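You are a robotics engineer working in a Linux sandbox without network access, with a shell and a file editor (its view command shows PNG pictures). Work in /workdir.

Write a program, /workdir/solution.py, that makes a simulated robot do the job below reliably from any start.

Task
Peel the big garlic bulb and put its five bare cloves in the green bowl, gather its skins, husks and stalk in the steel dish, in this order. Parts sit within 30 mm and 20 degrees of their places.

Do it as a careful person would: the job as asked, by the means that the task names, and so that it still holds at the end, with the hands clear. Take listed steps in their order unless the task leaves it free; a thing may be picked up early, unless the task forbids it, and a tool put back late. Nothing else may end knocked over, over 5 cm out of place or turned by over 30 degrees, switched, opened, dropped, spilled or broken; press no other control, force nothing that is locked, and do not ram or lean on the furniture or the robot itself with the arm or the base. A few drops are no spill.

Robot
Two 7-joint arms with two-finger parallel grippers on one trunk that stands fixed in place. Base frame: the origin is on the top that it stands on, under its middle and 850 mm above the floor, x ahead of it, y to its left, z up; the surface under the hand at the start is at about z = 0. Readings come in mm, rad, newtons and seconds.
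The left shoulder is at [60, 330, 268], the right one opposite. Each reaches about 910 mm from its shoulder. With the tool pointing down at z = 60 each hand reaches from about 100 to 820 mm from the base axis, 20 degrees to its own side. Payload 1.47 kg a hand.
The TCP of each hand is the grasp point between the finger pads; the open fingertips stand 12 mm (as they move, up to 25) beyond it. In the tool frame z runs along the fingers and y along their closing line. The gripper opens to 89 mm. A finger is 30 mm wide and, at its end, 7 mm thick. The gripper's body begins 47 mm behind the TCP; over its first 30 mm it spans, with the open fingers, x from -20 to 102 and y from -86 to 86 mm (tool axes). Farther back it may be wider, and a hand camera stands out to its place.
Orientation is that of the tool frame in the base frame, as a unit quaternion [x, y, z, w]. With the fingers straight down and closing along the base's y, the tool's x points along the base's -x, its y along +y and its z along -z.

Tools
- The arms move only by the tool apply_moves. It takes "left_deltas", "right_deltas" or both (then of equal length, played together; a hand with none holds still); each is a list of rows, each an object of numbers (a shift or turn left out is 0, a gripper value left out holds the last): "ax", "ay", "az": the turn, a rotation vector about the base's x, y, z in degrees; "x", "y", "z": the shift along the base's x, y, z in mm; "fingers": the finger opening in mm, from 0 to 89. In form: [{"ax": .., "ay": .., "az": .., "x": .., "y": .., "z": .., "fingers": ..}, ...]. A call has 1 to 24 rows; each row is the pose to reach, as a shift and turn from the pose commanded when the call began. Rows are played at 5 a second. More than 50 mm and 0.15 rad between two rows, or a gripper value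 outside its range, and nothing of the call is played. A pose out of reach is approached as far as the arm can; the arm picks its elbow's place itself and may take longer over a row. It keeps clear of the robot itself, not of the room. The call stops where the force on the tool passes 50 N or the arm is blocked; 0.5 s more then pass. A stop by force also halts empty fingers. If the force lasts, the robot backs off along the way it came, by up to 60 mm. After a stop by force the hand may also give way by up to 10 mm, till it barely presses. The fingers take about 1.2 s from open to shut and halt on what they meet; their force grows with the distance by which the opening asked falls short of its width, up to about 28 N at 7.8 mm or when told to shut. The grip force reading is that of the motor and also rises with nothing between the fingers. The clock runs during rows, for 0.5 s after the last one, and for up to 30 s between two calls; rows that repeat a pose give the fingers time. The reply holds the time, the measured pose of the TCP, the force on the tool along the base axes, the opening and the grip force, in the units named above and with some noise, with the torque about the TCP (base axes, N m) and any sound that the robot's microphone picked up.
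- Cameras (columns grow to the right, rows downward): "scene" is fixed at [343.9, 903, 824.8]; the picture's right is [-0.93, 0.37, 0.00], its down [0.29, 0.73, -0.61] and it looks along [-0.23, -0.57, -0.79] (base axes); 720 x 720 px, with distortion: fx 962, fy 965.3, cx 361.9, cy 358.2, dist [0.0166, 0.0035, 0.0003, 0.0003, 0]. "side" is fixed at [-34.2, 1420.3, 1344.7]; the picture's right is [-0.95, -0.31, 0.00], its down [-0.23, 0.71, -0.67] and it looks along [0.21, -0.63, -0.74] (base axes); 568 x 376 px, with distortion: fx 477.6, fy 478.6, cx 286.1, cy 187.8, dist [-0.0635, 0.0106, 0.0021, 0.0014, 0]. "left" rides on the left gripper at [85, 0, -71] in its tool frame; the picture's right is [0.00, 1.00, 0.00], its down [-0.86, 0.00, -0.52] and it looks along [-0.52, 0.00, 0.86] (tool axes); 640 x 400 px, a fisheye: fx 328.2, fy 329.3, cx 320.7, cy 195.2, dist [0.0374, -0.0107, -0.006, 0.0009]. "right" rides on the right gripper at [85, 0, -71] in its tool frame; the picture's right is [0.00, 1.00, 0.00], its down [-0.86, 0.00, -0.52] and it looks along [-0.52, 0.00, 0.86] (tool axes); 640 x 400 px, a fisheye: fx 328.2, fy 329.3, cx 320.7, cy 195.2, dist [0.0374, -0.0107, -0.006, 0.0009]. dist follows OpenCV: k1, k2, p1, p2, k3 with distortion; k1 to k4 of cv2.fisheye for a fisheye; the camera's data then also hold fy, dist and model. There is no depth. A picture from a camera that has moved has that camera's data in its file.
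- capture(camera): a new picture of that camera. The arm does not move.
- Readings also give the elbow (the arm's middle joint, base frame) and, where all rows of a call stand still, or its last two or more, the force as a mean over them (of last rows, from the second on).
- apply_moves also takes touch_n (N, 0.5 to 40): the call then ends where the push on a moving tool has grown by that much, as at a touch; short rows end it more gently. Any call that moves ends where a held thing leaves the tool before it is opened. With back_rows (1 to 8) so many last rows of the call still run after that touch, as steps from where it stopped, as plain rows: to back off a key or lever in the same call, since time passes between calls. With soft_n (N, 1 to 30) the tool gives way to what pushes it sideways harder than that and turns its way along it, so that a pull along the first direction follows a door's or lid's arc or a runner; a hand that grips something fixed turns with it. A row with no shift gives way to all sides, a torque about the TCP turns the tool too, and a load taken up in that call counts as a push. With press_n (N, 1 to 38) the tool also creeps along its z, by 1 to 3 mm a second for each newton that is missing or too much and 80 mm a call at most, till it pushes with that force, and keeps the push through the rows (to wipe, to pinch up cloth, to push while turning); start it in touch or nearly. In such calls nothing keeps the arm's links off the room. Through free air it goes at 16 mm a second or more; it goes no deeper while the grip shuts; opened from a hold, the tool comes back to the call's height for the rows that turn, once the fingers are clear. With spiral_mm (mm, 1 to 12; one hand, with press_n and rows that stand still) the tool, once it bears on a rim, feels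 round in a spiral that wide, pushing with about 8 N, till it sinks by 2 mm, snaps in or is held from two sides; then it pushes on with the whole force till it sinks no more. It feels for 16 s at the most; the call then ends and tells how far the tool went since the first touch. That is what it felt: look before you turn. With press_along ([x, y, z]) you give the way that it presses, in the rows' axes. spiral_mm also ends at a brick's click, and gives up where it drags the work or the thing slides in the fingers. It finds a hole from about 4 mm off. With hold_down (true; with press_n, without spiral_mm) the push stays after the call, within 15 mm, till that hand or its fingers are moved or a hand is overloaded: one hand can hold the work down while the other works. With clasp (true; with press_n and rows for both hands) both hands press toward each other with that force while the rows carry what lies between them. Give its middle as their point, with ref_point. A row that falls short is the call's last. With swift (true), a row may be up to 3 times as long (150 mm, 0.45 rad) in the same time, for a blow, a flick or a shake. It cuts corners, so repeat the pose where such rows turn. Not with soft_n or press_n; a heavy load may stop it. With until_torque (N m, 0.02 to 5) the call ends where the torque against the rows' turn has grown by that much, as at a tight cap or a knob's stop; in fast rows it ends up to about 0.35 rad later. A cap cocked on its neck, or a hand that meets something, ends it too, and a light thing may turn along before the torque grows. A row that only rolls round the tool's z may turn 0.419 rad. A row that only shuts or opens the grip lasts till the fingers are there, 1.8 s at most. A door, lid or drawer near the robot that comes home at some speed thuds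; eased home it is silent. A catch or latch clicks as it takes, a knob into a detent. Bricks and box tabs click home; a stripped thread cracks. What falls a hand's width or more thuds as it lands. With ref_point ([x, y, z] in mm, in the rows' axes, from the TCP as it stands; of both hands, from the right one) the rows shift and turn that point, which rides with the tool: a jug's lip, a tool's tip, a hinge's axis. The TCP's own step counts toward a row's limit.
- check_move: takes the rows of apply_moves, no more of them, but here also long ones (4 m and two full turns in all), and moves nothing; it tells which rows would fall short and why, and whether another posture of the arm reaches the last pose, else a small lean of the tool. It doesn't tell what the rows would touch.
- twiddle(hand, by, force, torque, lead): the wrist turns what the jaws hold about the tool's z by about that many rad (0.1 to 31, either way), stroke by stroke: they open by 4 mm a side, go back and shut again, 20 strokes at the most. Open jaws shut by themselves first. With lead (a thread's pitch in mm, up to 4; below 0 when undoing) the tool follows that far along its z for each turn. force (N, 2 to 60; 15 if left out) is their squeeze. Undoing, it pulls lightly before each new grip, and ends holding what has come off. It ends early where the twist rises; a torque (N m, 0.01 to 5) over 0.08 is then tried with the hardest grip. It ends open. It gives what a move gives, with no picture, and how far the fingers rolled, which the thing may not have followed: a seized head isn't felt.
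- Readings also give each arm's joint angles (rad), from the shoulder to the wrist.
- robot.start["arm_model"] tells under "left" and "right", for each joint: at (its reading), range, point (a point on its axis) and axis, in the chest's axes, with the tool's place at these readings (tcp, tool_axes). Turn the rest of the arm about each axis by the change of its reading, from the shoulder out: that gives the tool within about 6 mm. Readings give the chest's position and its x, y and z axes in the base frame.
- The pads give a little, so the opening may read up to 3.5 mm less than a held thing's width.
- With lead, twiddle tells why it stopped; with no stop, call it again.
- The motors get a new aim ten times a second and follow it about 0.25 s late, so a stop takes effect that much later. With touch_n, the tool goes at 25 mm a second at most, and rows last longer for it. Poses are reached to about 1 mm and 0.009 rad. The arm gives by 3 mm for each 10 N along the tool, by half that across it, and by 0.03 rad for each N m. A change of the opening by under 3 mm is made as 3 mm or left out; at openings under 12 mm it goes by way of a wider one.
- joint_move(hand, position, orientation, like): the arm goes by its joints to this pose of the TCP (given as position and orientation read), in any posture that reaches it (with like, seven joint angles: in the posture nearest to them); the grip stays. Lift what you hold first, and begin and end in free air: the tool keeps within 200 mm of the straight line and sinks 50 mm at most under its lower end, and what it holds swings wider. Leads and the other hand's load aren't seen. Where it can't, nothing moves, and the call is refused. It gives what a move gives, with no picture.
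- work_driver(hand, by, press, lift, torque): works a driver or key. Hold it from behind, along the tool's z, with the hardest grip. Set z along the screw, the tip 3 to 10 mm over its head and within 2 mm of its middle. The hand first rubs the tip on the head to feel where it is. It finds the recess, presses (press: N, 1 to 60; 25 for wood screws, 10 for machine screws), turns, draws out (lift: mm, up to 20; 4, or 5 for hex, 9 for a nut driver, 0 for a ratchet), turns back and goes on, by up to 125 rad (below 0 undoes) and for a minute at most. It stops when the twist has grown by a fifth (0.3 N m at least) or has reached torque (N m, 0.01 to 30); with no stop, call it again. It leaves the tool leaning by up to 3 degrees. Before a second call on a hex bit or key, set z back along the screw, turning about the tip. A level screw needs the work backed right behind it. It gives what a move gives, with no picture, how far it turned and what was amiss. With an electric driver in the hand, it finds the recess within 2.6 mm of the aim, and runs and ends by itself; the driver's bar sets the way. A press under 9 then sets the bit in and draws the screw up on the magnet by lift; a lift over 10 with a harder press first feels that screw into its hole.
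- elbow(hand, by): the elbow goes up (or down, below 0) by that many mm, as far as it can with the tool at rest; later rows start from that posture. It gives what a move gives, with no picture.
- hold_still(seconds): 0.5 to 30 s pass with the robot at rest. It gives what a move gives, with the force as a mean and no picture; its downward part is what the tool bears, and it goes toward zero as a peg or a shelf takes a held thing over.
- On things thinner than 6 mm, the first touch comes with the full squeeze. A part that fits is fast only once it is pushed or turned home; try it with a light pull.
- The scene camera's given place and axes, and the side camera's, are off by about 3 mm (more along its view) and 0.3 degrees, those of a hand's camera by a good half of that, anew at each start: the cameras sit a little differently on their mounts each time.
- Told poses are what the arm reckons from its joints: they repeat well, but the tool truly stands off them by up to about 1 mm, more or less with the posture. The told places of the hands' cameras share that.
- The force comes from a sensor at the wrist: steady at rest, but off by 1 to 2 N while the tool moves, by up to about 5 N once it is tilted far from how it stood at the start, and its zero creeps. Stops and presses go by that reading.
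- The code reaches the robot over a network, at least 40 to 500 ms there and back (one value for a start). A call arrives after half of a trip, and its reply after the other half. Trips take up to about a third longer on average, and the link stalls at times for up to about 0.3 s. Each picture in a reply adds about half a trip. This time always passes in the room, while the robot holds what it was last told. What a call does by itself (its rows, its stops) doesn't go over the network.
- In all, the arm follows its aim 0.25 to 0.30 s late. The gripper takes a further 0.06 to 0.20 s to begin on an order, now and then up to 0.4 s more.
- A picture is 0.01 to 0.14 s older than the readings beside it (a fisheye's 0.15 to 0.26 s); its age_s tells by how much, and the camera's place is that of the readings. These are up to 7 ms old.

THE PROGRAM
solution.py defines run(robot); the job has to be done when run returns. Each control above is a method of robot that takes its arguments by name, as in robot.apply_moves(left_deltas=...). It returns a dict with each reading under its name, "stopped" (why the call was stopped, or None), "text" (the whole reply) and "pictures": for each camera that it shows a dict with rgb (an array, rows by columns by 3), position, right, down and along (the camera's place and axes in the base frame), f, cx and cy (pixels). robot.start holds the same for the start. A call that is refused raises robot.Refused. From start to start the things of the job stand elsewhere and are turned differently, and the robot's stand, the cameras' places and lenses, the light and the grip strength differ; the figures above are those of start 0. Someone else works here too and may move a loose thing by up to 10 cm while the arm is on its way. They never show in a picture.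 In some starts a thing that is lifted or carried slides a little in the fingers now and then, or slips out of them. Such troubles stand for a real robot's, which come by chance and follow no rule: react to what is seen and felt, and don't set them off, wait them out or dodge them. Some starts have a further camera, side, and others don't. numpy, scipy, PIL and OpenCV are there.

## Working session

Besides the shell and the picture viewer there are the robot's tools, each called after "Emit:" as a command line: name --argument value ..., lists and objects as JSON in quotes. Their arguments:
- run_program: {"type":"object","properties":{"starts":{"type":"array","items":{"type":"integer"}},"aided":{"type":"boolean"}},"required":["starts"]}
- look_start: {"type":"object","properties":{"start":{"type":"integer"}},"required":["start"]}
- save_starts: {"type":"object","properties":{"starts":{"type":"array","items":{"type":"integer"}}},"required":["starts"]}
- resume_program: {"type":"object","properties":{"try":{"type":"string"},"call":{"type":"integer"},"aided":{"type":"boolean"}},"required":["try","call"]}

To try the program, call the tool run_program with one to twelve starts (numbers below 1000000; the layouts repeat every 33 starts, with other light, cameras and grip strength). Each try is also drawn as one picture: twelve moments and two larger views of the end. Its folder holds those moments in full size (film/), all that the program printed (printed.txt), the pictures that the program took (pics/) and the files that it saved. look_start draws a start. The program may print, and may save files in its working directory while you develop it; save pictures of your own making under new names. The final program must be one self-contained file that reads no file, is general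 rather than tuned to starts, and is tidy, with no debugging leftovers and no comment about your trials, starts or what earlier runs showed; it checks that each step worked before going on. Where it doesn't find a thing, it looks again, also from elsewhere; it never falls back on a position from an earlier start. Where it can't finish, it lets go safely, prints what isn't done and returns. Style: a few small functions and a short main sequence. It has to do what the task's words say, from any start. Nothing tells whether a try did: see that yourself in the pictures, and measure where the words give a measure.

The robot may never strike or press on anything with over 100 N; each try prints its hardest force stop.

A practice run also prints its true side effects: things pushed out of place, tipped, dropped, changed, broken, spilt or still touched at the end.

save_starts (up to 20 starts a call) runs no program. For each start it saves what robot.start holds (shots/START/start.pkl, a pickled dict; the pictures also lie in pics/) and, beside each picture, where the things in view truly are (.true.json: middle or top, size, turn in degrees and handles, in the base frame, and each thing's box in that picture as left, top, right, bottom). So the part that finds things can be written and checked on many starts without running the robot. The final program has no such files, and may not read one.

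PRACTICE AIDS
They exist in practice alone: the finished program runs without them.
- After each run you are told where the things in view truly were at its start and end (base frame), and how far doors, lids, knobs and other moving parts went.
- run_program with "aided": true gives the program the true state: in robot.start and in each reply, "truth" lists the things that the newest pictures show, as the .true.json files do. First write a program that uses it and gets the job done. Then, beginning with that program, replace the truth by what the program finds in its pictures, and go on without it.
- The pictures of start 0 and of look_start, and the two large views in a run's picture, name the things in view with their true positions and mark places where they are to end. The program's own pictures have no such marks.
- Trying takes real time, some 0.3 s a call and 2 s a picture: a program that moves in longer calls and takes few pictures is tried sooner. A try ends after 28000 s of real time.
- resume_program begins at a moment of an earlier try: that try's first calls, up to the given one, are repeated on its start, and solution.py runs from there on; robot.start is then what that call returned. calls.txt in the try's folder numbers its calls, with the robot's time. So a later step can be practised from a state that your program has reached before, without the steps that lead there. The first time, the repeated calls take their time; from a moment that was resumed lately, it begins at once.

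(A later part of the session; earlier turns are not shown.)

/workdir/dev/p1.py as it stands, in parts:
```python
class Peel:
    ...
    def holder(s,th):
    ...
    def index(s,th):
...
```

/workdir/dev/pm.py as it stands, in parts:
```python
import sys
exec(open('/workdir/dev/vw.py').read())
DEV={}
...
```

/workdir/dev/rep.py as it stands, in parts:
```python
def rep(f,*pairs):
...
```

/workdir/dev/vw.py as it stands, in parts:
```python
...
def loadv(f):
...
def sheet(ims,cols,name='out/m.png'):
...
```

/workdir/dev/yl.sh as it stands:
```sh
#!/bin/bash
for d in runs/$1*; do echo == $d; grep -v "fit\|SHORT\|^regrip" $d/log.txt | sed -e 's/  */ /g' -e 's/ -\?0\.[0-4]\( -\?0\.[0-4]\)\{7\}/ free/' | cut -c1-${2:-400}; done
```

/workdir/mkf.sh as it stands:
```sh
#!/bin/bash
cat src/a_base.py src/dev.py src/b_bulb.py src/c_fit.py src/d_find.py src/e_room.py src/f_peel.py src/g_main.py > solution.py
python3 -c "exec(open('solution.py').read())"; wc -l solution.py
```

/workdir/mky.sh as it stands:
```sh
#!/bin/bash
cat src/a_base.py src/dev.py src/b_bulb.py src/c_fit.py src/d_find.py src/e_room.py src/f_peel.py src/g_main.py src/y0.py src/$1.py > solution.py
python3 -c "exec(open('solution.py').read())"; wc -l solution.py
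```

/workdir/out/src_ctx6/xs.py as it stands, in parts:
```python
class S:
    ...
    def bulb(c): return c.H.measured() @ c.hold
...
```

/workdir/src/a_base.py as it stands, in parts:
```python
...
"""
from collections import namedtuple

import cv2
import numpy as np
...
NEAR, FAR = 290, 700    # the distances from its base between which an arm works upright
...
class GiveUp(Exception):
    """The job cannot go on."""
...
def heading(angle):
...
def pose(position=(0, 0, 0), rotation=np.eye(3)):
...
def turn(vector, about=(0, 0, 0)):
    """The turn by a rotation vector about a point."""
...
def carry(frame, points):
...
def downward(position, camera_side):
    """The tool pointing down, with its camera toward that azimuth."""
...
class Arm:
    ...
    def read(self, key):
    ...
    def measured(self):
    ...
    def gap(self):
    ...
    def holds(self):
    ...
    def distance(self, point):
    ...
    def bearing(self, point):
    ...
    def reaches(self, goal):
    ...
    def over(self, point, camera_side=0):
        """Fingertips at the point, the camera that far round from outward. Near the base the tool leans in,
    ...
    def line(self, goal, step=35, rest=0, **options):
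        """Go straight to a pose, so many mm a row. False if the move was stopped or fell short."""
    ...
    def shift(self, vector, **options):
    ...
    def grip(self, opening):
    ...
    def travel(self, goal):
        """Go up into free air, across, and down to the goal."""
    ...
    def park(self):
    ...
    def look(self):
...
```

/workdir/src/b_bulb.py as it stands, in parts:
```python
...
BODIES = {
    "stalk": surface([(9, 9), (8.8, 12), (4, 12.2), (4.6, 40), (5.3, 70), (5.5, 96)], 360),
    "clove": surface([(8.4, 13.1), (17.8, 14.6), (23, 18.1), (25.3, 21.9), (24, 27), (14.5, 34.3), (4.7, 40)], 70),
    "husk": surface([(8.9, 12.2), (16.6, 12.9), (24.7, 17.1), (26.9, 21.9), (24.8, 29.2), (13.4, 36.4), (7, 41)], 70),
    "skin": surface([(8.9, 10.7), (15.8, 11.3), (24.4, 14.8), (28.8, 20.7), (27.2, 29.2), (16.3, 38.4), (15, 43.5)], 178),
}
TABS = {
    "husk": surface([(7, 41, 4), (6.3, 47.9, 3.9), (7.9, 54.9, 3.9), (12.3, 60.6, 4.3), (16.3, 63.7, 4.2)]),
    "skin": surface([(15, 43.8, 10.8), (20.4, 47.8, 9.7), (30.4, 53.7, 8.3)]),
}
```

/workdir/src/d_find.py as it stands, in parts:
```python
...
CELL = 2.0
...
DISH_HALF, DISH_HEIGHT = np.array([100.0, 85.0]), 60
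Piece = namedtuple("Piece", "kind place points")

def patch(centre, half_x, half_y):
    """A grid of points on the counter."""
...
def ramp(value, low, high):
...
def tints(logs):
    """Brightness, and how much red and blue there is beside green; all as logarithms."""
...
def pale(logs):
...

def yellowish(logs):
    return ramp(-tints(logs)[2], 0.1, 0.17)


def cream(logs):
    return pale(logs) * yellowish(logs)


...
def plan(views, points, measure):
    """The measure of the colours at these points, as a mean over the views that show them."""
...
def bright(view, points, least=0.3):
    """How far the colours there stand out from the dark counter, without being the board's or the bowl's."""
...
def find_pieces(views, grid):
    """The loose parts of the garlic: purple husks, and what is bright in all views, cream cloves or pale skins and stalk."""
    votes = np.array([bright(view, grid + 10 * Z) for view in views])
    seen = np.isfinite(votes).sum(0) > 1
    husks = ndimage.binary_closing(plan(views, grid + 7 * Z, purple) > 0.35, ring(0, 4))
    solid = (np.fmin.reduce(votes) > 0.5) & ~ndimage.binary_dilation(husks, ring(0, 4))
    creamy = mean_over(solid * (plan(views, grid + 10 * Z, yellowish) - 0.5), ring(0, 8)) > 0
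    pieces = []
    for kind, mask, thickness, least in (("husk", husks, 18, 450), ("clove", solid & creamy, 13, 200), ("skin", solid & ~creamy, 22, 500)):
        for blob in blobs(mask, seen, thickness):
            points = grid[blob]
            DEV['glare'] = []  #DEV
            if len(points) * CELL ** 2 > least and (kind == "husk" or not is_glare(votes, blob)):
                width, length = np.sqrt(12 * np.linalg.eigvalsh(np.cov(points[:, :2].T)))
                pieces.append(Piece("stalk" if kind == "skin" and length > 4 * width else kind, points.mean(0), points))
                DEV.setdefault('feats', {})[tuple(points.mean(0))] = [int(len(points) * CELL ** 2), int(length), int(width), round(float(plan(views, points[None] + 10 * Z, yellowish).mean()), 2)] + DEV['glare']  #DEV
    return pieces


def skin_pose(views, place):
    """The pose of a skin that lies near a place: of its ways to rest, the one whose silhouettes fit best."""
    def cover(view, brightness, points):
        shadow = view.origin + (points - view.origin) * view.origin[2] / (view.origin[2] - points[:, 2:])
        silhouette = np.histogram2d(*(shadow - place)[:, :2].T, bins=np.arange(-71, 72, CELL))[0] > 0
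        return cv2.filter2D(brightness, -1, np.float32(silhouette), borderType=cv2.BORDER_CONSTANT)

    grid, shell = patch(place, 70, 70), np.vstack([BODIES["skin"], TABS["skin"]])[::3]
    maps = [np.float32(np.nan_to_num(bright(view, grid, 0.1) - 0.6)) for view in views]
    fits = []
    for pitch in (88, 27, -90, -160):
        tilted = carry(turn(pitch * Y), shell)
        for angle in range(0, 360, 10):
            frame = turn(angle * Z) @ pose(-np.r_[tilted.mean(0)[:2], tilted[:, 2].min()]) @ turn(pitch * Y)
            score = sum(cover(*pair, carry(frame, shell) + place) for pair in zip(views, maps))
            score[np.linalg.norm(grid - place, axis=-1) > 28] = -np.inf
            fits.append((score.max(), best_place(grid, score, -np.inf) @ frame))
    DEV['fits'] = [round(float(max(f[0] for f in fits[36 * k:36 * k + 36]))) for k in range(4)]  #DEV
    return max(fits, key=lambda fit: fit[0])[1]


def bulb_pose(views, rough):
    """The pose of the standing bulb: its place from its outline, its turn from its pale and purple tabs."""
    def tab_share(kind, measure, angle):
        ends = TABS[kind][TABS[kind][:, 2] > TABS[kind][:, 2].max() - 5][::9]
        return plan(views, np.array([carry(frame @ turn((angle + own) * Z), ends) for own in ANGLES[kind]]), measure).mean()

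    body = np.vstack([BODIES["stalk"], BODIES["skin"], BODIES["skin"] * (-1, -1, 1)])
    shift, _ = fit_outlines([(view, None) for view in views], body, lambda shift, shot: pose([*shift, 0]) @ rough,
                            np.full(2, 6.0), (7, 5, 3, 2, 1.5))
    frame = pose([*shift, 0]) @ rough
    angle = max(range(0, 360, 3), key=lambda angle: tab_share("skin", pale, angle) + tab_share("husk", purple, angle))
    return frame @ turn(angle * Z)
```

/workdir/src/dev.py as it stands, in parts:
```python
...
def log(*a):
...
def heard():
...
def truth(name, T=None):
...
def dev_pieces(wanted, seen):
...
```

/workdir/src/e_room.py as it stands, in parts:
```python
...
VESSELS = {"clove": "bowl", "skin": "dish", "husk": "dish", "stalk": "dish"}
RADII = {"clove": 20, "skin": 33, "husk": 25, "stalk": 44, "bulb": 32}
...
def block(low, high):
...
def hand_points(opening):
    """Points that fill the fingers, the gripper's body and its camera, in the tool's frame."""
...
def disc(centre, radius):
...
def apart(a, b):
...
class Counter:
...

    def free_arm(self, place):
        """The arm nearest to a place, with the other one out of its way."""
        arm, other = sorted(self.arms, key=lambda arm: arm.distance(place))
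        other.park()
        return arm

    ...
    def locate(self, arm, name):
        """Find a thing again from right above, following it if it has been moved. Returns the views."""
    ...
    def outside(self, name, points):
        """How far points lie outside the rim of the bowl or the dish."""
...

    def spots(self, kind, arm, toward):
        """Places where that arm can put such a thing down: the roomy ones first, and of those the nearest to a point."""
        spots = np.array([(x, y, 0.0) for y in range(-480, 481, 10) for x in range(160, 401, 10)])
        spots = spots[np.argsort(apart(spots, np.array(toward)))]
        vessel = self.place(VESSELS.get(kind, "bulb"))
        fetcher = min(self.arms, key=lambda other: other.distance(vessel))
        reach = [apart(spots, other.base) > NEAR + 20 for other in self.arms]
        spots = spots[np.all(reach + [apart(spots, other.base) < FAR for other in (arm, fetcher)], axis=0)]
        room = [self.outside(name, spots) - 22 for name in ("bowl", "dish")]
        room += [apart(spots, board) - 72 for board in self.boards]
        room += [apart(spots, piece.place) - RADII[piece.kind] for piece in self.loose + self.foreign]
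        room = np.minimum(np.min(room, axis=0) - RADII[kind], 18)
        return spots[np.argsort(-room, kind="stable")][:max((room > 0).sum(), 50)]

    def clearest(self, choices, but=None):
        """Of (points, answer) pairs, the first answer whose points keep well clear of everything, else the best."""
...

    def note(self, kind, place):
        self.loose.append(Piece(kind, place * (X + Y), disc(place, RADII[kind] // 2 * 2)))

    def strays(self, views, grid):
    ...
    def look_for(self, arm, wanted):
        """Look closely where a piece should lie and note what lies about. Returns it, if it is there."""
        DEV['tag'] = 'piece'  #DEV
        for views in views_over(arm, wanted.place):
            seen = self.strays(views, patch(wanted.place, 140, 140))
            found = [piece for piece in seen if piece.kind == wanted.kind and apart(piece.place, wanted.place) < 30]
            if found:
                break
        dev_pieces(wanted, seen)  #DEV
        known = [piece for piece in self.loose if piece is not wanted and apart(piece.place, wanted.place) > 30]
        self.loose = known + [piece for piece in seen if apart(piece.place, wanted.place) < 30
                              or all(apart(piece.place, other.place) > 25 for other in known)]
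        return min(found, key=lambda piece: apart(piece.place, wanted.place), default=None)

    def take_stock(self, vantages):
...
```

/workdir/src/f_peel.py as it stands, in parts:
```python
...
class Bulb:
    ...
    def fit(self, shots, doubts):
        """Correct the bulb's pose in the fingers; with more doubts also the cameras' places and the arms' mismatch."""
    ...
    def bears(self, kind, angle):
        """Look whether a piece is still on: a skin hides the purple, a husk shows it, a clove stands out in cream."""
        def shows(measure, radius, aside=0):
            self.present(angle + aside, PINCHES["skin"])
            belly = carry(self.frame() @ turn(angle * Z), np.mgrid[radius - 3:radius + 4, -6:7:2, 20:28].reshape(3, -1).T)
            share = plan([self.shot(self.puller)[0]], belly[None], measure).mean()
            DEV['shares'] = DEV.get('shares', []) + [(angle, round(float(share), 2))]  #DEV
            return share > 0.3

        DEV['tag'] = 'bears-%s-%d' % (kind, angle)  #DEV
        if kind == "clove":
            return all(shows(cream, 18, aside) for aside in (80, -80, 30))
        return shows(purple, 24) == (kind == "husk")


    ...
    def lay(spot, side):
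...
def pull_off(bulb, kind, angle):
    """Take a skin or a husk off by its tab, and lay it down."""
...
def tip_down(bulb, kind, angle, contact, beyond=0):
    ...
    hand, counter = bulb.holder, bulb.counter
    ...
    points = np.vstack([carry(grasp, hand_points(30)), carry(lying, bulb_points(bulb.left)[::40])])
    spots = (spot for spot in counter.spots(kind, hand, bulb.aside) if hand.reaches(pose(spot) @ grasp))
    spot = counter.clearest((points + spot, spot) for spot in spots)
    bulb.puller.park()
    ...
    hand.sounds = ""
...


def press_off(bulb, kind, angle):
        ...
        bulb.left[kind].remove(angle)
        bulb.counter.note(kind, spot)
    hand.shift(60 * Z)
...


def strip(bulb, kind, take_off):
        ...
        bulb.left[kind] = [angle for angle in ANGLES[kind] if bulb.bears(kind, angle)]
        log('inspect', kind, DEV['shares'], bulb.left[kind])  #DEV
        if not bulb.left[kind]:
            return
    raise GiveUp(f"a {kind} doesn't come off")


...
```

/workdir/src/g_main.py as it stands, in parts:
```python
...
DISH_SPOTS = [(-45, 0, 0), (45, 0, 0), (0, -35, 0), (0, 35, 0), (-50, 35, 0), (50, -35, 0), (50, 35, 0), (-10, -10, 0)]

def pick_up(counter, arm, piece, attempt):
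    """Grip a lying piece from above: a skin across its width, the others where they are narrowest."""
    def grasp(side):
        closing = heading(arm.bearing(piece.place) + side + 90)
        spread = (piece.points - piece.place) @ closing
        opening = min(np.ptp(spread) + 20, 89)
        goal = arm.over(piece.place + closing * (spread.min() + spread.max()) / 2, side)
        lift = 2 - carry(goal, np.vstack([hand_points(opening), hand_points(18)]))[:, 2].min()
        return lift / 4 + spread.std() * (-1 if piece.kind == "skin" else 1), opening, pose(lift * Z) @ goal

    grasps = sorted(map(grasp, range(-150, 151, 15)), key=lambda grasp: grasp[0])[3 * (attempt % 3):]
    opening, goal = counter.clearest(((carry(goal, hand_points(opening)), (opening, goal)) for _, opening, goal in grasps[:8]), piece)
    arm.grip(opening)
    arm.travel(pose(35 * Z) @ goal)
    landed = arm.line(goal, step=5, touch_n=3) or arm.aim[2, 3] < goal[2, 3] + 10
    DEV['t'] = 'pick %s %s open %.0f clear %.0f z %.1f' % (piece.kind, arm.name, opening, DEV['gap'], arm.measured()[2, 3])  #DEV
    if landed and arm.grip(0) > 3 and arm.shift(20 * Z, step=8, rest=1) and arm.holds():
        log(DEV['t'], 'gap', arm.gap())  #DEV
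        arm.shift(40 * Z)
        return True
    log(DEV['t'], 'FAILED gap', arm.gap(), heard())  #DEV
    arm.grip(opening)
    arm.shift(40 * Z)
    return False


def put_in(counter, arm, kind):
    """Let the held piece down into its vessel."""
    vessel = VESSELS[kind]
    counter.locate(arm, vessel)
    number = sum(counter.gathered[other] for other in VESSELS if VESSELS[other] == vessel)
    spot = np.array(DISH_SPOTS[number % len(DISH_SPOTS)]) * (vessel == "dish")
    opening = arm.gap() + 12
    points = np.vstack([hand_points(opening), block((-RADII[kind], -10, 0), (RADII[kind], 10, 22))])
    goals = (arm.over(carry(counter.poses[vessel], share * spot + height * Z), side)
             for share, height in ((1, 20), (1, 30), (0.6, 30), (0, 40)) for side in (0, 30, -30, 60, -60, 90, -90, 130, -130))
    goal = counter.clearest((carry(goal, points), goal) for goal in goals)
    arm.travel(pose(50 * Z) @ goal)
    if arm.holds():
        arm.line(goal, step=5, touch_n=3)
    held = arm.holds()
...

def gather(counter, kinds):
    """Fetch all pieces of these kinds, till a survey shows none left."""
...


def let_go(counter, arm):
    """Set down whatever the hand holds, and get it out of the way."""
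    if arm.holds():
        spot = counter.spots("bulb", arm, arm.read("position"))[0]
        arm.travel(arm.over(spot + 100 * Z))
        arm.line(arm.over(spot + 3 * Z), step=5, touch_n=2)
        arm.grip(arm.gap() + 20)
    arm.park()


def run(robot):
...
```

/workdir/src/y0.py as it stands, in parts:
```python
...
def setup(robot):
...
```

View /workdir/out/m.png

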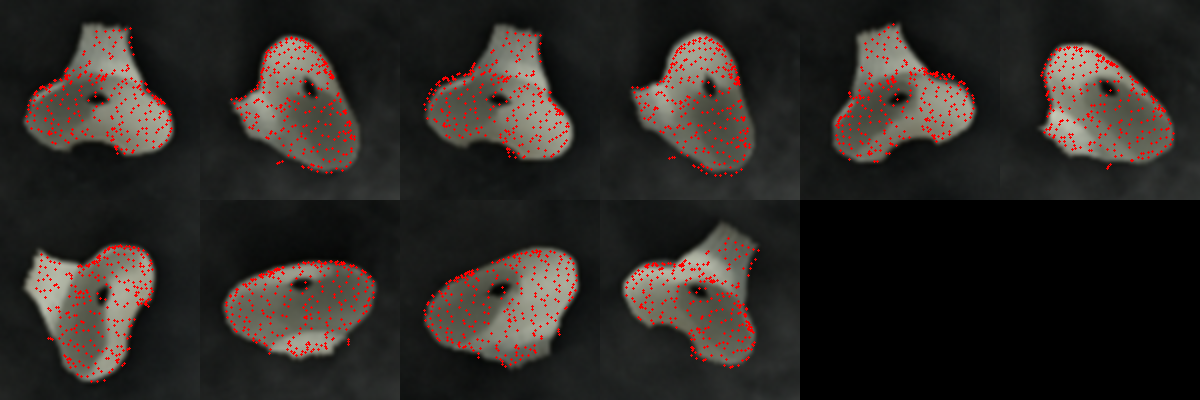

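```bash
cd /workdir && python3 - <<'EOF'
exec(open('dev/vw.py').read())
ims=[]
for n in (159,161,163,165,167,171,175,179):
    d=loadv('runs/089_start51/v/%03d.pkl'%n); im=cv2.resize(np.uint8(np.clip(d['view'].rgb[170:400,190:450]*2.2,0,255)),(390,345)); cv2.putText(im,'%d g%.0f'%(n,d['read']['left_finger_gap']),(5,20),0,0.6,(255,255,0),2); ims.append(im)
    print(n,d['arm'],[np.round(carry(np.linalg.inv(d['left']),t['centre'])).tolist() for t in d['truth'] if 'husk' in t['name'] and t['centre'][2]>60])
sheet(ims,4)
EOF
grep -A1 -B3 "look 162" runs/089_start51/log.txt | cut -c1-150
```

```text
159 left [[3.0, 9.0, 10.0]]
161 left [[4.0, 16.0, 9.0]]
163 left [[3.0, 9.0, 10.0]]
165 left [[4.0, 15.0, 9.0]]
167 left [[5.0, 9.0, 9.0]]
171 right [[4.0, 15.0, 8.0]]
175 left [[4.0, 15.0, 8.0]]
179 left []
  look 158 husk [400.0, -30.0] husk [6, 1] [948, 49, 24] ( husk 6)
pick husk left open 54 clear 20 z 26.8 gap 29.2
   put husk True 12.62 [289.7, 135.1, 55.2] 1449.1
  look 162 husk [313.0, 8.0] husk [0, 0] [1036, 46, 24] ( husk 6)
pick husk left open 56 clear 20 z 34.4 gap 29.7
```

View /workdir/out/m.png

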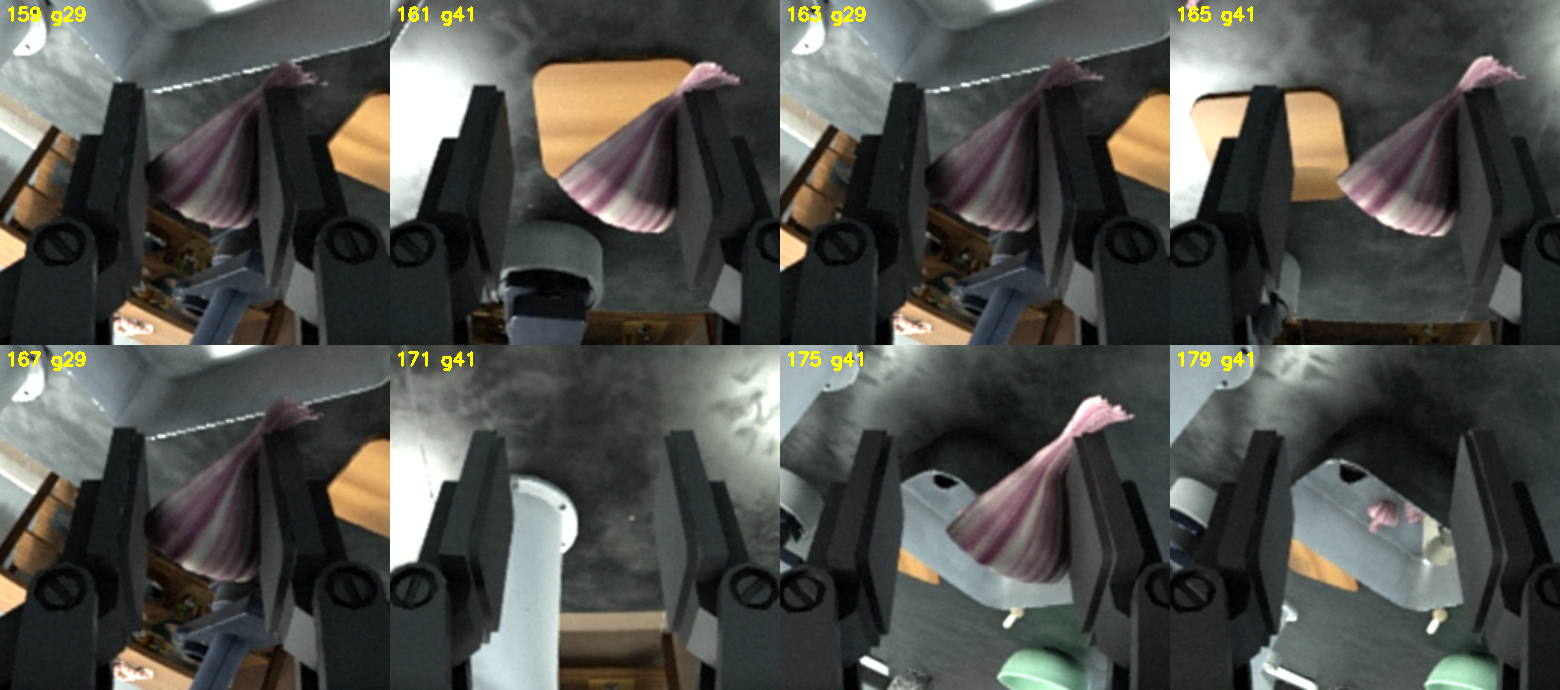

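```bash
cd /workdir && python3 - <<'EOF'
exec(open('/workdir/dev/rep.py').read())
rep('d_find.py',
'''def yellowish(logs):
    return ramp(-tints(logs)[2], 0.1, 0.17)


def cream(logs):
    return pale(logs) * yellowish(logs)
''','''def yellow(logs):
    return ramp(-tints(logs)[2], 0.13, 0.19)


def cream(logs):
    return pale(logs) * ramp(-tints(logs)[2], 0.1, 0.17)
''',
'(plan(views, grid + 10 * Z, yellowish) - 0.5)','(plan(views, grid + 10 * Z, yellow) - 0.5)',
'''                pieces.append(Piece("stalk" if kind == "skin" and length > 4 * width else kind, points.mean(0), points))
                DEV.setdefault('feats', {})[tuple(points.mean(0))] = [int(len(points) * CELL ** 2), int(length), int(width), round(float(plan(views, points[None] + 10 * Z, yellowish).mean()), 2)] + DEV['glare']  #DEV
''','''                belly = np.average(points, 0, ndimage.distance_transform_edt(blob)[blob] ** (4 * (kind == "husk")))
                pieces.append(Piece("stalk" if kind == "skin" and length > 4 * width else kind, belly, points))
                DEV.setdefault('feats', {})[tuple(belly)] = [int(len(points) * CELL ** 2), int(length), int(width), round(float(plan(views, points[None] + 10 * Z, yellow).mean()), 2)] + DEV['glare'] + [np.linalg.norm(belly - points.mean(0))]  #DEV
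''')
s=open('src/d_find.py').read()
a=s.index('def skin_pose('); b=s.index('def bulb_pose(')
s=s[:a]+'''def whole_skin(views, place):
    """The skin that lies near a place, shaded parts included: of its ways to rest, the one whose silhouettes fit best."""
    def cover(view, brightness, points):
        shadow = view.origin + (points + place - view.origin) * view.origin[2] / (view.origin[2] - points[:, 2:])
        silhouette = np.histogram2d(*(shadow - place)[:, :2].T, bins=np.arange(-71, 72, CELL))[0] > 0
        return cv2.filter2D(brightness, -1, np.float32(silhouette), borderType=cv2.BORDER_CONSTANT)

    grid, shell = patch(place, 70, 70), np.vstack([BODIES["skin"], TABS["skin"]])[::3]
    maps = [np.float32(np.nan_to_num(bright(view, grid, 0.1) - 0.6)) for view in views]
    near, fits = np.linalg.norm(grid - place, axis=-1) < 28, []
    for pitch, angle in product((88, 27, -90, -160), range(0, 360, 10)):
        points = carry(turn(angle * Z) @ turn(pitch * Y), shell - shell.mean(0))
        score = sum(cover(*pair, points - points[:, 2].min() * Z) for pair in zip(views, maps))[near]
        fits.append((score.max(), grid[near][score.argmax()], points[::9] * (X + Y)))
    DEV['fits'] = [round(float(max(f[0] for f in fits[36 * k:36 * k + 36]))) for k in range(4)]  #DEV
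    _, middle, points = max(fits, key=lambda fit: fit[0])
    return Piece("skin", middle, middle + points)


'''+s[b:]
open('src/d_find.py','w').write(s)
rep('a_base.py','from collections import namedtuple\n','from collections import namedtuple\nfrom itertools import product\n')
rep('e_room.py',
'''    def free_arm(self, place):
        """The arm nearest to a place, with the other one out of its way."""
        arm, other = sorted(self.arms, key=lambda arm: arm.distance(place))
''','''    def free_arm(self, place, toward=None):
        """The arm nearest to a place, with the other one out of its way. For a thing that is to go toward another
        place, an arm that reaches it well and is nearer to that one is preferred."""
        def rank(arm):
            well = toward is not None and NEAR - 15 < arm.distance(place) < FAR + 50
            return not well, arm.distance(toward if well else place)

        arm, other = sorted(self.arms, key=rank)
''',
'''    def spots(self, kind, arm, toward):''','''    def spots(self, kind, arm, toward, usable=lambda spot: True):''',
'''        spots = spots[np.all(reach + [apart(spots, other.base) < FAR for other in (arm, fetcher)], axis=0)]
''','''        reach += [apart(spots, other.base) < FAR for other in (arm, fetcher)]
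        spots = np.array(list(filter(usable, spots[np.all(reach, axis=0)])))
''',
'''    def note(self, kind, place):
        self.loose.append(Piece(kind, place * (X + Y), disc(place, RADII[kind] // 2 * 2)))
''','''    def note(self, kind, place, origin=None):
        """A piece has left the fingers over that place."""
        if self.outside(VESSELS[kind], place) < -15:
            self.gathered[kind] += 1
        else:
            self.loose.append(Piece(kind, place * (X + Y), disc(place, RADII[kind] // 2 * 2), origin))
''',
'''            found = [piece for piece in seen if piece.kind == wanted.kind and apart(piece.place, wanted.place) < 30]
            if found:
                break
        dev_pieces(wanted, seen)  #DEV
        known = [piece for piece in self.loose if piece is not wanted and apart(piece.place, wanted.place) > 30]
        self.loose = known + [piece for piece in seen if apart(piece.place, wanted.place) < 30
                              or all(apart(piece.place, other.place) > 25 for other in known)]
        return min(found, key=lambda piece: apart(piece.place, wanted.place), default=None)
''','''            if any(piece.kind == wanted.kind and apart(piece.place, wanted.place) < 30 for piece in seen):
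                break
        dev_pieces(wanted, seen)  #DEV
        self.loose = [piece for piece in self.loose if apart(piece.place, wanted.place) > 30]
        found = None
        for piece in sorted(seen, key=lambda piece: apart(piece.place, wanted.place)):
            if found is None and piece.kind == wanted.kind and apart(piece.place, wanted.place) < 30:
                found = whole_skin(views, piece.place) if piece.kind == "skin" else piece
                self.loose.append(found)
            elif all(apart(piece.place, other.place) > 25 for other in self.loose):
                self.loose.append(piece)
        return found
''')
rep('d_find.py','Piece = namedtuple("Piece", "kind place points")','Piece = namedtuple("Piece", "kind place points origin", defaults=[None])')
rep('f_peel.py',
'for aside in (80, -80, 30))','for aside in (80, -80, -30, 30))',
'''    spots = (spot for spot in counter.spots(kind, hand, bulb.aside) if hand.reaches(pose(spot) @ grasp))
''','''    spots = counter.spots(kind, hand, bulb.aside, lambda spot: hand.reaches(pose(spot) @ grasp))
''',
'bulb.counter.note(kind, spot)','bulb.counter.note(kind, spot, angle)',
'''        log('inspect', kind, DEV['shares'], bulb.left[kind])  #DEV
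''','''        log('inspect', kind, DEV['shares'], bulb.left[kind])  #DEV
        bulb.counter.loose = [piece for piece in bulb.counter.loose if piece.origin not in bulb.left[kind]]
''')
s=open('src/g_main.py').read()
a=s.index('def pick_up('); b=s.index('def gather(')
s=s[:a]+'''def pick_up(counter, arm, piece, attempt):
    """Grip a lying piece from above, where it is narrowest."""
    def grasp(side):
        closing = heading(arm.bearing(piece.place) + side + 90)
        spread = (piece.points - piece.place) @ closing
        opening = min(np.ptp(spread) + 20, 89)
        goal = arm.over(piece.place + closing * (spread.min() + spread.max()) / 2, side)
        lift = 1.5 - carry(goal, np.vstack([hand_points(opening), hand_points(18)]))[:, 2].min()
        return lift / 4 + spread.std(), opening, pose(lift * Z) @ goal

    grasps = sorted(map(grasp, range(-150, 151, 15)), key=lambda grasp: grasp[0])[2 * (attempt % 3):]
    opening, goal = counter.clearest(((carry(goal, hand_points(opening)), (opening, goal)) for _, opening, goal in grasps[:8]), piece)
    arm.grip(opening)
    arm.travel(pose(35 * Z) @ goal)
    landed = arm.line(goal, step=5, touch_n=3) or arm.aim[2, 3] < goal[2, 3] + 10
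    DEV['t'] = 'pick %s %s open %.0f clear %.0f z %.1f' % (piece.kind, arm.name, opening, DEV['gap'], arm.measured()[2, 3])  #DEV
    if landed and arm.grip(0) > 3 and arm.shift(20 * Z, step=8, rest=1) and arm.holds():
        log(DEV['t'], 'gap', arm.gap())  #DEV
        arm.shift(40 * Z)
        return True
    log(DEV['t'], 'FAILED gap', arm.gap(), heard())  #DEV
    arm.grip(opening)
    arm.shift(40 * Z)
    return False


def release(arm, goal):
    """Let the held piece down to that pose and go up again. Returns where it left the fingers, or None if it clings."""
    arm.travel(pose(35 * Z) @ goal)
    if arm.holds():
        arm.line(goal, step=5, touch_n=2)
    place = arm.read("position") if arm.holds() else arm.lost_at
    log('   put', arm.holds(), DEV['gap'], arm.measured()[:3, 3], arm.readings['clock'])  #DEV
    arm.grip(arm.gap() + 14)
    arm.shift(60 * Z)
    return place if arm.grip(0) < 3 else None


def put_in(counter, arm, kind):
    """Release the held piece in its vessel, just above what is already there."""
    vessel = VESSELS[kind]
    counter.locate(arm, vessel)
    number = sum(counter.gathered[other] for other in VESSELS if VESSELS[other] == vessel)
    spot = np.array(DISH_SPOTS[number % len(DISH_SPOTS)]) if vessel == "dish" else 12 * heading(144 * number)
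    points = np.vstack([hand_points(arm.gap() + 14), block((-RADII[kind] - 12, -10, 0), (RADII[kind] + 12, 10, 22))])
    goals = (arm.over(carry(counter.poses[vessel], share * spot + 45 * Z), side)
             for share in (1, 0.6, 0) for side in (0, 30, -30, 60, -60, 90, -90, 130, -130))
    return release(arm, counter.clearest((carry(goal, points), goal) for goal in goals))


def put_down(counter, arm, kind):
    """Release the held piece on a free spot of the counter."""
    goals = (arm.over(spot + 4 * Z, side) for spot in counter.spots(kind, arm, arm.read("position")) for side in (0, 90, -90))
    return release(arm, counter.clearest((carry(goal, hand_points(arm.gap() + 14)), goal) for goal in goals))


def wipe_off(counter, arm, kind):
    """Rub a piece that clings to a finger off on the counter. Returns where."""
    for tilt in (35, -35, 35, -35):
        spots = counter.spots(kind, arm, arm.read("position"))
        goals = (arm.over(spot + 9 * Z, side) @ turn(tilt * Y, 25 * Z) for spot in spots for side in (0, 90, -90))
        goal = counter.clearest((carry(goal, hand_points(89)), goal) for goal in goals if arm.reaches(goal))
        arm.grip(45)
        arm.travel(pose(35 * Z) @ goal)
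        arm.line(goal, step=5, touch_n=8)
        for stroke in (20, -40):
            arm.shift(stroke * goal[:3, 1], step=8)
        arm.shift(60 * Z)
        log('   wipe', tilt, heard())  #DEV
        if arm.grip(0) < 3:
            return carry(goal, 25 * Z)
    raise GiveUp(f"a {kind} clings to a finger")


def fetch(counter, wanted, attempt):
    """Take a piece from the counter to its vessel, or to where the other arm can do that."""
    kind, vessel = wanted.kind, counter.place(VESSELS[wanted.kind])
    arm = counter.free_arm(wanted.place, vessel)
    piece = counter.look_for(arm, wanted)
    if piece is None or not pick_up(counter, arm, piece, attempt):
        return False
    counter.loose = [other for other in counter.loose if other is not piece]
    place = (put_in if arm.distance(vessel) < FAR else put_down)(counter, arm, kind)
    counter.note(kind, wipe_off(counter, arm, kind) if place is None else place)
    return place is not None and counter.outside(VESSELS[kind], place) < 0


'''+s[b:]
open('src/g_main.py','w').write(s)
rep('g_main.py','''def let_go(counter, arm):
    """Set down whatever the hand holds, and get it out of the way."""
    if arm.holds():
        spot = counter.spots("bulb", arm, arm.read("position"))[0]
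        arm.travel(arm.over(spot + 100 * Z))
        arm.line(arm.over(spot + 3 * Z), step=5, touch_n=2)
        arm.grip(arm.gap() + 20)
    arm.park()
''','''def let_go(counter, arm):
    """Set down whatever the hand holds, and get it out of the way."""
    with suppress(GiveUp):
        if arm.holds():
            spot = counter.spots("bulb", arm, arm.read("position"))[0]
            arm.travel(arm.over(spot + 120 * Z))
            arm.line(arm.over(spot + 3 * Z), step=5, touch_n=2)
            arm.grip(arm.gap() + 20)
        arm.park()
''')
rep('a_base.py','from collections import namedtuple\n','from collections import namedtuple\nfrom contextlib import suppress\n')
EOF
sed -i 's/yellowish/yellow/' dev/pm.py; ./mkf.sh; python3 dev/h7.py 089_start37 089_start38 089_start51 083_start2 083_start19 2>&1 | cut -c1-250
```

```text
1255 solution.py
089_start38 156 4 [162.10860433 318.4544594    0.        ] [2076, 59, 34, 0.0, np.float64(0.7472260554057489)]
(2, 'clove', 'clove') 58 228..452 18..24 11..20 0.8..0.98 0.84..0.99 0..0.07 0..0 0.75..8.03
(2, 'husk', 'husk') 96 684..1228 29..55 18..29 0..0.13 0.57..7.62 8.35..18.31
(2, 'skin', 'FALSE') 1 708..708 27..27 26..26 0.03..0.03 0.86..0.86 0.26..0.26 0..0 32.36..32.36
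      [[708.0, 27.0, 26.0, 0.03, 0.86, 0.26, 0.0]]
(2, 'skin', 'skin') 40 528..1900 38..54 13..44 0..0.18 0.86..0.99 0..0.35 0..0 1.39..20.98
(2, 'stalk', 'stalk') 17 636..892 83..95 7..10 0..0.04 0.94..0.99 0..0 0..0 0.62..3.62
(4, 'husk', 'husk') 27 936..2076 33..59 23..34 0..0.08 0.75..7.08 7.71..17.88
(4, 'skin', 'FALSE') 6 2592..2980 64..69 39..44 0..0 0.84..0.87 0.11..0.17 0..0 107.87..255.19
      [[2596.0, 65.0, 39.0, 0.0, 0.86, 0.17, 0.0], [2980.0, 67.0, 44.0, 0.0, 0.84, 0.11, 0.0], [2860.0, 66.0, 43.0, 0.0, 0.85, 0.13, 0.0], [2592.0, 64.0, 39.0, 0.0, 0.87, 0.15, 0.0], [2740.0, 68.0, 41.0, 0.0, 0.87, 0.13, 0.0], [2856.0, 69.0, 42.0, 0.
(4, 'skin', 'skin') 13 748..1880 38..56 19..42 0..0 0.85..0.99 0..0.3 0..0 2.32..10.71
(4, 'stalk', 'stalk') 6 544..912 77..91 7..10 0..0.02 0.93..0.98 0..0 0..0 0.98..4.04
```

```bash
cd /workdir && cat > src/y5.py <<'EOF'
def run(robot):
    bulb = setup(robot); P = bulb.puller; C = bulb.counter; rng = np.random.default_rng(1)
    pull_off(bulb, 'husk', 162); bulb.holder.park()
    for k in ('skin', 'skin'):
        w = [p for p in C.loose if p.kind == k]
        if w: fetch(C, w[0], 0)
    for i in range(30):
        w = [p for p in C.loose if p.kind == 'husk']
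        if not w:
            P.travel(downward([350, 400 * P.side, 400], 0)); P.look(); t = [t for t in truth('husk') if t['centre'][2] < 25]
            if not t: break
            C.note('husk', t[0]['centre']); continue
        piece = C.look_for(P, w[0])
        if piece is None: continue
        bad = i % 3 != 0; C.loose = [p for p in C.loose if p is not piece]
        if bad:
            m = piece.points.mean(0); u = np.linalg.eigh(np.cov(piece.points[:, :2].T))[1][:, 1]; u = np.r_[u, 0] * np.sign(np.r_[u, 0] @ (m - piece.place))
            piece = Piece('husk', m + 3 * u, carry(turn(rng.choice([-20, 20]) * Z, m), piece.points))
        if not pick_up(C, P, piece, 0): log('RES', bad, 'missed'); C.note('husk', piece.place); continue
        g = P.gap(); spot = np.array([370, 440 * P.side, 0.]); place = release(P, P.over(spot + 6 * Z, rng.uniform(-80, 80)))
        log('RES', bad, g, 'CLINGS' if place is None else '', heard())
        if place is None:
            DEV['tag'] = 'cling'; P.look(); place = wipe_off(C, P, 'husk')
        C.note('husk', place)
EOF
./mky.sh y5
```

```text
1311 solution.py
```

Emit:
run_program --starts '[51]' --aided true

```text
start 51: the program ran to its end; ended at 1172 s after 728 calls; force stops 0; side effects: big garlic is still touched; picture: runs/094_start51/film.png
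truly, at the start (base frame, mm): bowl middle [431.0, -194.0, 34.0], turned -60.0 degrees; steel dish middle [262.0, 194.0, 30.0], turned -30.0 degrees; purple garlic husk middle [181.0, -47.0, 38.0], turned -79.0 degrees; purple garlic husk middle [187.0, -30.0, 38.0], turned -79.0 degrees; purple garlic husk middle [175.0, -16.0, 38.0], turned -79.0 degrees; purple garlic husk middle [154.0, -23.0, 38.0], turned -79.0 degrees; purple garlic husk middle [159.0, -48.0, 38.0], turned -79.0 degrees; big garlic skin middle [174.0, -48.0, 32.0], turned -79.0 degrees; big garlic skin middle [168.0, -17.0, 32.0], turned -79.0 degrees; big garlic stalk middle [171.0, -33.0, 52.0], turned -79.0 degrees; little garlic board middle [171.0, -33.0, 4.0], turned -79.0 degrees
truly, at the end (base frame, mm): bowl middle [431.0, -194.0, 34.0], turned -60.0 degrees; big garlic clove middle [246.0, -524.0, 223.0], turned -144.0 degrees; big garlic clove middle [263.0, -522.0, 221.0], turned -144.0 degrees; big garlic clove middle [270.0, -507.0, 221.0], turned -144.0 degrees; big garlic clove middle [256.0, -492.0, 222.0], turned -144.0 degrees; steel dish middle [262.0, 194.0, 30.0], turned -30.0 degrees; purple garlic husk middle [247.0, -525.0, 235.0], turned -144.0 degrees; purple garlic husk middle [265.0, -523.0, 233.0], turned -144.0 degrees; purple garlic husk middle [374.0, 445.0, 8.0], turned 67.0 degrees; purple garlic husk middle [257.0, -491.0, 234.0], turned -144.0 degrees; purple garlic husk middle [237.0, -506.0, 236.0], turned -144.0 degrees; big garlic skin middle [306.0, 184.0, 19.0], turned 88.0 degrees; big garlic skin middle [215.0, 214.0, 19.0], turned 63.0 degrees; big garlic stalk middle [257.0, -510.0, 248.0], turned -144.0 degrees; garlic skin middle [286.0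, 751.0, 16.0], turned -92.0 degrees; garlic skin middle [270.0, 751.0, 16.0], turned -92.0 degrees
```

```bash
cd /workdir && dev/yl.sh 094 120 | grep -v "^ look\|^ put True\|^pick husk.*z 2[67].. gap"
```

```text
== runs/094_start51
skin 0 | g18.4<pop> v-0.4 free True up s2 h5 c0
 lay skin [400.0, 480.0] 20.0 True 48.2 81.1
skin 180 | g18.4<pop> v-0.3 free True up s1 h5 c1
 lay skin [370.0, 400.0] 20.0 True 47.0 120.6
husk 162 | g8.7<pop> v-0.1 free cream 0.00 purple 0.37 True up s0 h5 c4
 lay husk [400.0, 330.0] 12.72 True 30.1 158.1
pick skin left open 63 clear 14 z 26.0 gap 32.9
pick skin left open 64 clear 11 z 26.8 gap 32.9
RES False 29.2 
RES True 29.2 
RES True 29.7 
RES False 29.7 
pick husk left open 58 clear 20 z 25.9 gap 29.2
RES True 29.2 
RES True 29.7 
RES False 29.9 
RES True 29.7 
RES True 29.7 
RES False 29.9 
RES True 29.2 
RES True 29.7 
RES False 29.9 
RES True 29.7 
RES True 29.2 
RES False 29.9 
RES True 29.9 
RES True 7.6 
RES False 17.9 
RES True 22.1 
RES True 8.5 
RES False 16.8 
RES True 22.1 
RES True 6.0 
RES False 17.7 
RES True 8.7 
RES True 6.0 
RES False 17.2 
RES True 6.0 
RES True 7.6 
```

```bash
cd /workdir && ./mkf.sh && cat > dev/fl.sh <<'EOF'
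#!/bin/bash
# short log of full runs: only what is unusual
for d in runs/$1*; do echo == $d; grep -v "fit\|^regrip\|^search\|^bulb\|^foreign \[\]" $d/log.txt | sed -e 's/  */ /g' -e 's/ -\?0\.[0-6]\( -\?0\.[0-6]\)\{7\}/ free/' | grep -v "^ put True [12][0-9]\|^ lay.* [12][0-9][.0-9]* True\|^pick.*clear [12][0-9] z 2[5-7].. gap\|^ look [0-9]* \([a-z]*\) \[[^]]*\] \1 \[[^]]*\] \[[^]]*\] ( *\1 [0-9]*)$\|free.* True up s. h. c.$\|^inspect.*\[\]$\|^clove.*gap [12][0-9] .*pop <pop> [0-9.]*$" | sed -e 's/CLAMP g[0-9.]* \[[^]]*\]/CL/' -e 's/ up s. h. c.//' -e 's/\.0\b//g' | cut -c1-${2:-170}; done
EOF
chmod +x dev/fl.sh
```

```text
1255 solution.py
```

Emit:
run_program --starts '[3316,66025,660031,25658]' --aided true

```text
start 3316: the program ran to its end; ended at 1540 s after 854 calls; force stops 0; side effects: none; picture: runs/095_start3316/film.png
truly, at the start (base frame, mm): bowl middle [227.0, 394.0, 34.0], turned 20.0 degrees; big garlic clove middle [191.0, 199.0, 26.0], turned 57.0 degrees; steel dish middle [191.0, -39.0, 30.0], turned -96.0 degrees; purple garlic husk middle [176.0, 214.0, 38.0], turned 57.0 degrees; purple garlic husk middle [160.0, 206.0, 38.0], turned 57.0 degrees; purple garlic husk middle [159.0, 187.0, 38.0], turned 57.0 degrees; purple garlic husk middle [179.0, 178.0, 38.0], turned 57.0 degrees; purple garlic husk middle [193.0, 200.0, 38.0], turned 57.0 degrees; big garlic skin middle [182.0, 210.0, 32.0], turned 57.0 degrees; big garlic skin middle [165.0, 184.0, 32.0], turned 57.0 degrees; big garlic stalk middle [173.0, 197.0, 52.0], turned 57.0 degrees
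truly, at the end (base frame, mm): bowl middle [227.0, 394.0, 34.0], turned 20.0 degrees; big garlic clove middle [215.0, 399.0, 10.0], turned -5.0 degrees; big garlic clove middle [203.0, 419.0, 13.0], turned 21.0 degrees; big garlic clove middle [243.0, 377.0, 15.0], turned 4.0 degrees; big garlic clove middle [248.0, 408.0, 18.0], turned -81.0 degrees; big garlic clove middle [229.0, 385.0, 19.0], turned -112.0 degrees; steel dish middle [191.0, -39.0, 30.0], turned -96.0 degrees; purple garlic husk middle [153.0, -38.0, 15.0], turned -9.0 degrees; purple garlic husk middle [225.0, -38.0, 13.0], turned -171.0 degrees; purple garlic husk middle [181.0, 2.0, 14.0], turned 20.0 degrees; purple garlic husk middle [233.0, 25.0, 26.0], turned -23.0 degrees; purple garlic husk middle [138.0, -90.0, 16.0], turned 160.0 degrees; big garlic skin middle [195.0, -90.0, 19.0], turned -12.0 degrees; big garlic skin middle [213.0, 0.0, 18.0], turned 25.0 degrees; big garlic stalk middle [174.0, -7.0, 21.0], turned 165.0 degrees; garlic bulb middle [151.0, -551.0, 27.0], turned 79.0 degrees
truly, parts that move: left pantry cupboard door turns from 0 (shut) to 90 (open) degrees: 0 at the start, 0 to 0 on the way, 0 at the end; right pantry cupboard door turns from 0 (shut) to 90 (open) degrees: 0 at the start, 0 to 0 on the way, 0 at the end
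Not done: not every skin and husk and stalk could be gathered. Not yet gathered: 1 skin(s).

start 66025: the program ran to its end; ended at 880 s after 546 calls; force stops 0; side effects: none; picture: runs/095_start66025/film.png
truly, at the start (base frame, mm): bowl middle [196.0, -142.0, 34.0], turned 159.0 degrees; steel dish middle [243.0, -562.0, 30.0], turned 157.0 degrees; purple garlic husk middle [238.0, -316.0, 38.0], turned 56.0 degrees; purple garlic husk middle [221.0, -324.0, 38.0], turned 56.0 degrees; purple garlic husk middle [221.0, -342.0, 38.0], turned 56.0 degrees; purple garlic husk middle [240.0, -352.0, 38.0], turned 56.0 degrees; purple garlic husk middle [255.0, -331.0, 38.0], turned 56.0 degrees; big garlic skin middle [244.0, -320.0, 32.0], turned 56.0 degrees; big garlic skin middle [226.0, -346.0, 32.0], turned 56.0 degrees; big garlic stalk middle [235.0, -333.0, 52.0], turned 56.0 degrees; little garlic board middle [235.0, -333.0, 4.0], turned 56.0 degrees; garlic bulb middle [123.0, -1029.0, 27.0], turned 96.0 degrees; garlic skin middle [127.0, -1015.0, 16.0], turned 96.0 degrees; garlic skin middle [112.0, -1018.0, 16.0], turned 96.0 degrees
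truly, at the end (base frame, mm): bowl middle [196.0, -142.0, 34.0], turned 159.0 degrees; big garlic clove middle [225.0, -139.0, 11.0], turned 173.0 degrees; big garlic clove middle [188.0, -163.0, 10.0], turned -161.0 degrees; big garlic clove middle [208.0, -159.0, 10.0], turned -28.0 degrees; big garlic clove middle [206.0, -126.0, 14.0], turned 168.0 degrees; big garlic clove middle [176.0, -131.0, 9.0], turned -71.0 degrees; steel dish middle [243.0, -562.0, 30.0], turned 157.0 degrees; purple garlic husk middle [270.0, 91.0, 11.0], turned -126.0 degrees; purple garlic husk middle [318.0, 140.0, 10.0], turned -129.0 degrees; purple garlic husk middle [399.0, 146.0, 11.0], turned -88.0 degrees; purple garlic husk middle [326.0, 51.0, 13.0], turned -9.0 degrees; purple garlic husk middle [399.0, 80.0, 13.0], turned 97.0 degrees; big garlic skin middle [379.0, 295.0, 15.0], turned -86.0 degrees; big garlic skin middle [351.0, 214.0, 15.0], turned 76.0 degrees; big garlic stalk middle [383.0, -186.0, 7.0], turned -179.0 degrees; mortar middle [152.0, 612.0, 45.0], turned 90.0 degrees
Not done: the right arm's way is blocked. Not yet gathered: 2 skin(s), 5 husk(s), 1 stalk(s).

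start 660031: the program ran to its end; ended at 1089 s after 669 calls; force stops 0; side effects: none; picture: runs/095_start660031/film.png
truly, at the start (base frame, mm): bowl middle [223.0, 0.0, 34.0], turned -45.0 degrees; steel dish middle [141.0, 585.0, 30.0], turned 46.0 degrees; purple garlic husk middle [226.0, 251.0, 38.0], turned -121.0 degrees; purple garlic husk middle [242.0, 260.0, 38.0], turned -121.0 degrees; purple garlic husk middle [242.0, 278.0, 38.0], turned -121.0 degrees; purple garlic husk middle [222.0, 287.0, 38.0], turned -121.0 degrees; purple garlic husk middle [209.0, 265.0, 38.0], turned -121.0 degrees; big garlic skin middle [220.0, 255.0, 32.0], turned -121.0 degrees; big garlic skin middle [236.0, 282.0, 32.0], turned -121.0 degrees; big garlic stalk middle [228.0, 268.0, 52.0], turned -121.0 degrees; little garlic board middle [228.0, 268.0, 4.0], turned -121.0 degrees
truly, at the end (base frame, mm): bowl middle [223.0, 0.0, 34.0], turned -45.0 degrees; big garlic clove middle [232.0, 23.0, 13.0], turned -47.0 degrees; big garlic clove middle [247.0, 11.0, 15.0], turned 57.0 degrees; big garlic clove middle [204.0, 13.0, 15.0], turned 148.0 degrees; big garlic clove middle [217.0, -27.0, 17.0], turned -60.0 degrees; big garlic clove middle [384.0, 284.0, 9.0], turned -3.0 degrees; steel dish middle [141.0, 585.0, 30.0], turned 46.0 degrees; purple garlic husk middle [399.0, -78.0, 11.0], turned -89.0 degrees; purple garlic husk middle [317.0, -141.0, 10.0], turned -49.0 degrees; purple garlic husk middle [397.0, -153.0, 11.0], turned -134.0 degrees; purple garlic husk middle [358.0, 48.0, 13.0], turned 94.0 degrees; purple garlic husk middle [399.0, -8.0, 13.0], turned 79.0 degrees; big garlic skin middle [379.0, -287.0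, 15.0], turned -73.0 degrees; big garlic skin middle [348.0, -207.0, 15.0], turned 122.0 degrees; big garlic stalk middle [429.0, 304.0, 7.0], turned -153.0 degrees; mortar middle [248.0, -612.0, 45.0], turned -90.0 degrees
Not done: not every clove could be gathered. Not yet gathered: 1 clove(s), 2 skin(s), 5 husk(s), 1 stalk(s).

start 25658: the program ran to its end; ended at 1466 s after 957 calls; force stops 0; side effects: none; picture: runs/095_start25658/film.png
truly, at the start (base frame, mm): bowl middle [110.0, 150.0, 34.0], turned 3.0 degrees; steel dish middle [236.0, 513.0, 30.0], turned -27.0 degrees; purple garlic husk middle [238.0, 290.0, 38.0], turned -91.0 degrees; purple garlic husk middle [247.0, 305.0, 38.0], turned -90.0 degrees; purple garlic husk middle [238.0, 321.0, 38.0], turned -91.0 degrees; purple garlic husk middle [216.0, 319.0, 38.0], turned -91.0 degrees; purple garlic husk middle [216.0, 293.0, 38.0], turned -91.0 degrees; big garlic skin middle [231.0, 290.0, 32.0], turned -91.0 degrees; big garlic skin middle [231.0, 321.0, 32.0], turned -91.0 degrees; big garlic stalk middle [231.0, 306.0, 52.0], turned -91.0 degrees; little garlic board middle [231.0, 306.0, 4.0], turned -91.0 degrees
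truly, at the end (base frame, mm): bowl middle [110.0, 150.0, 34.0], turned 3.0 degrees; big garlic clove middle [133.0, 138.0, 16.0], turned 169.0 degrees; big garlic clove middle [100.0, 158.0, 15.0], turned -64.0 degrees; big garlic clove middle [87.0, 135.0, 16.0], turned -139.0 degrees; big garlic clove middle [121.0, 167.0, 16.0], turned -33.0 degrees; big garlic clove middle [114.0, 133.0, 9.0], turned 40.0 degrees; steel dish middle [236.0, 513.0, 30.0], turned -27.0 degrees; purple garlic husk middle [276.0, 438.0, 15.0], turned -67.0 degrees; purple garlic husk middle [213.0, 479.0, 14.0], turned 132.0 degrees; purple garlic husk middle [218.0, 531.0, 15.0], turned -72.0 degrees; purple garlic husk middle [176.0, 499.0, 17.0], turned 144.0 degrees; purple garlic husk middle [223.0, 570.0, 17.0], turned 132.0 degrees; big garlic skin middle [272.0, 499.0, 19.0], turned 103.0 degrees; big garlic skin middle [204.0, 557.0, 19.0], turned 21.0 degrees; big garlic stalk middle [245.0, 523.0, 11.0], turned -46.0 degrees; mortar middle [248.0, -612.0, 45.0], turned -90.0 degrees
```

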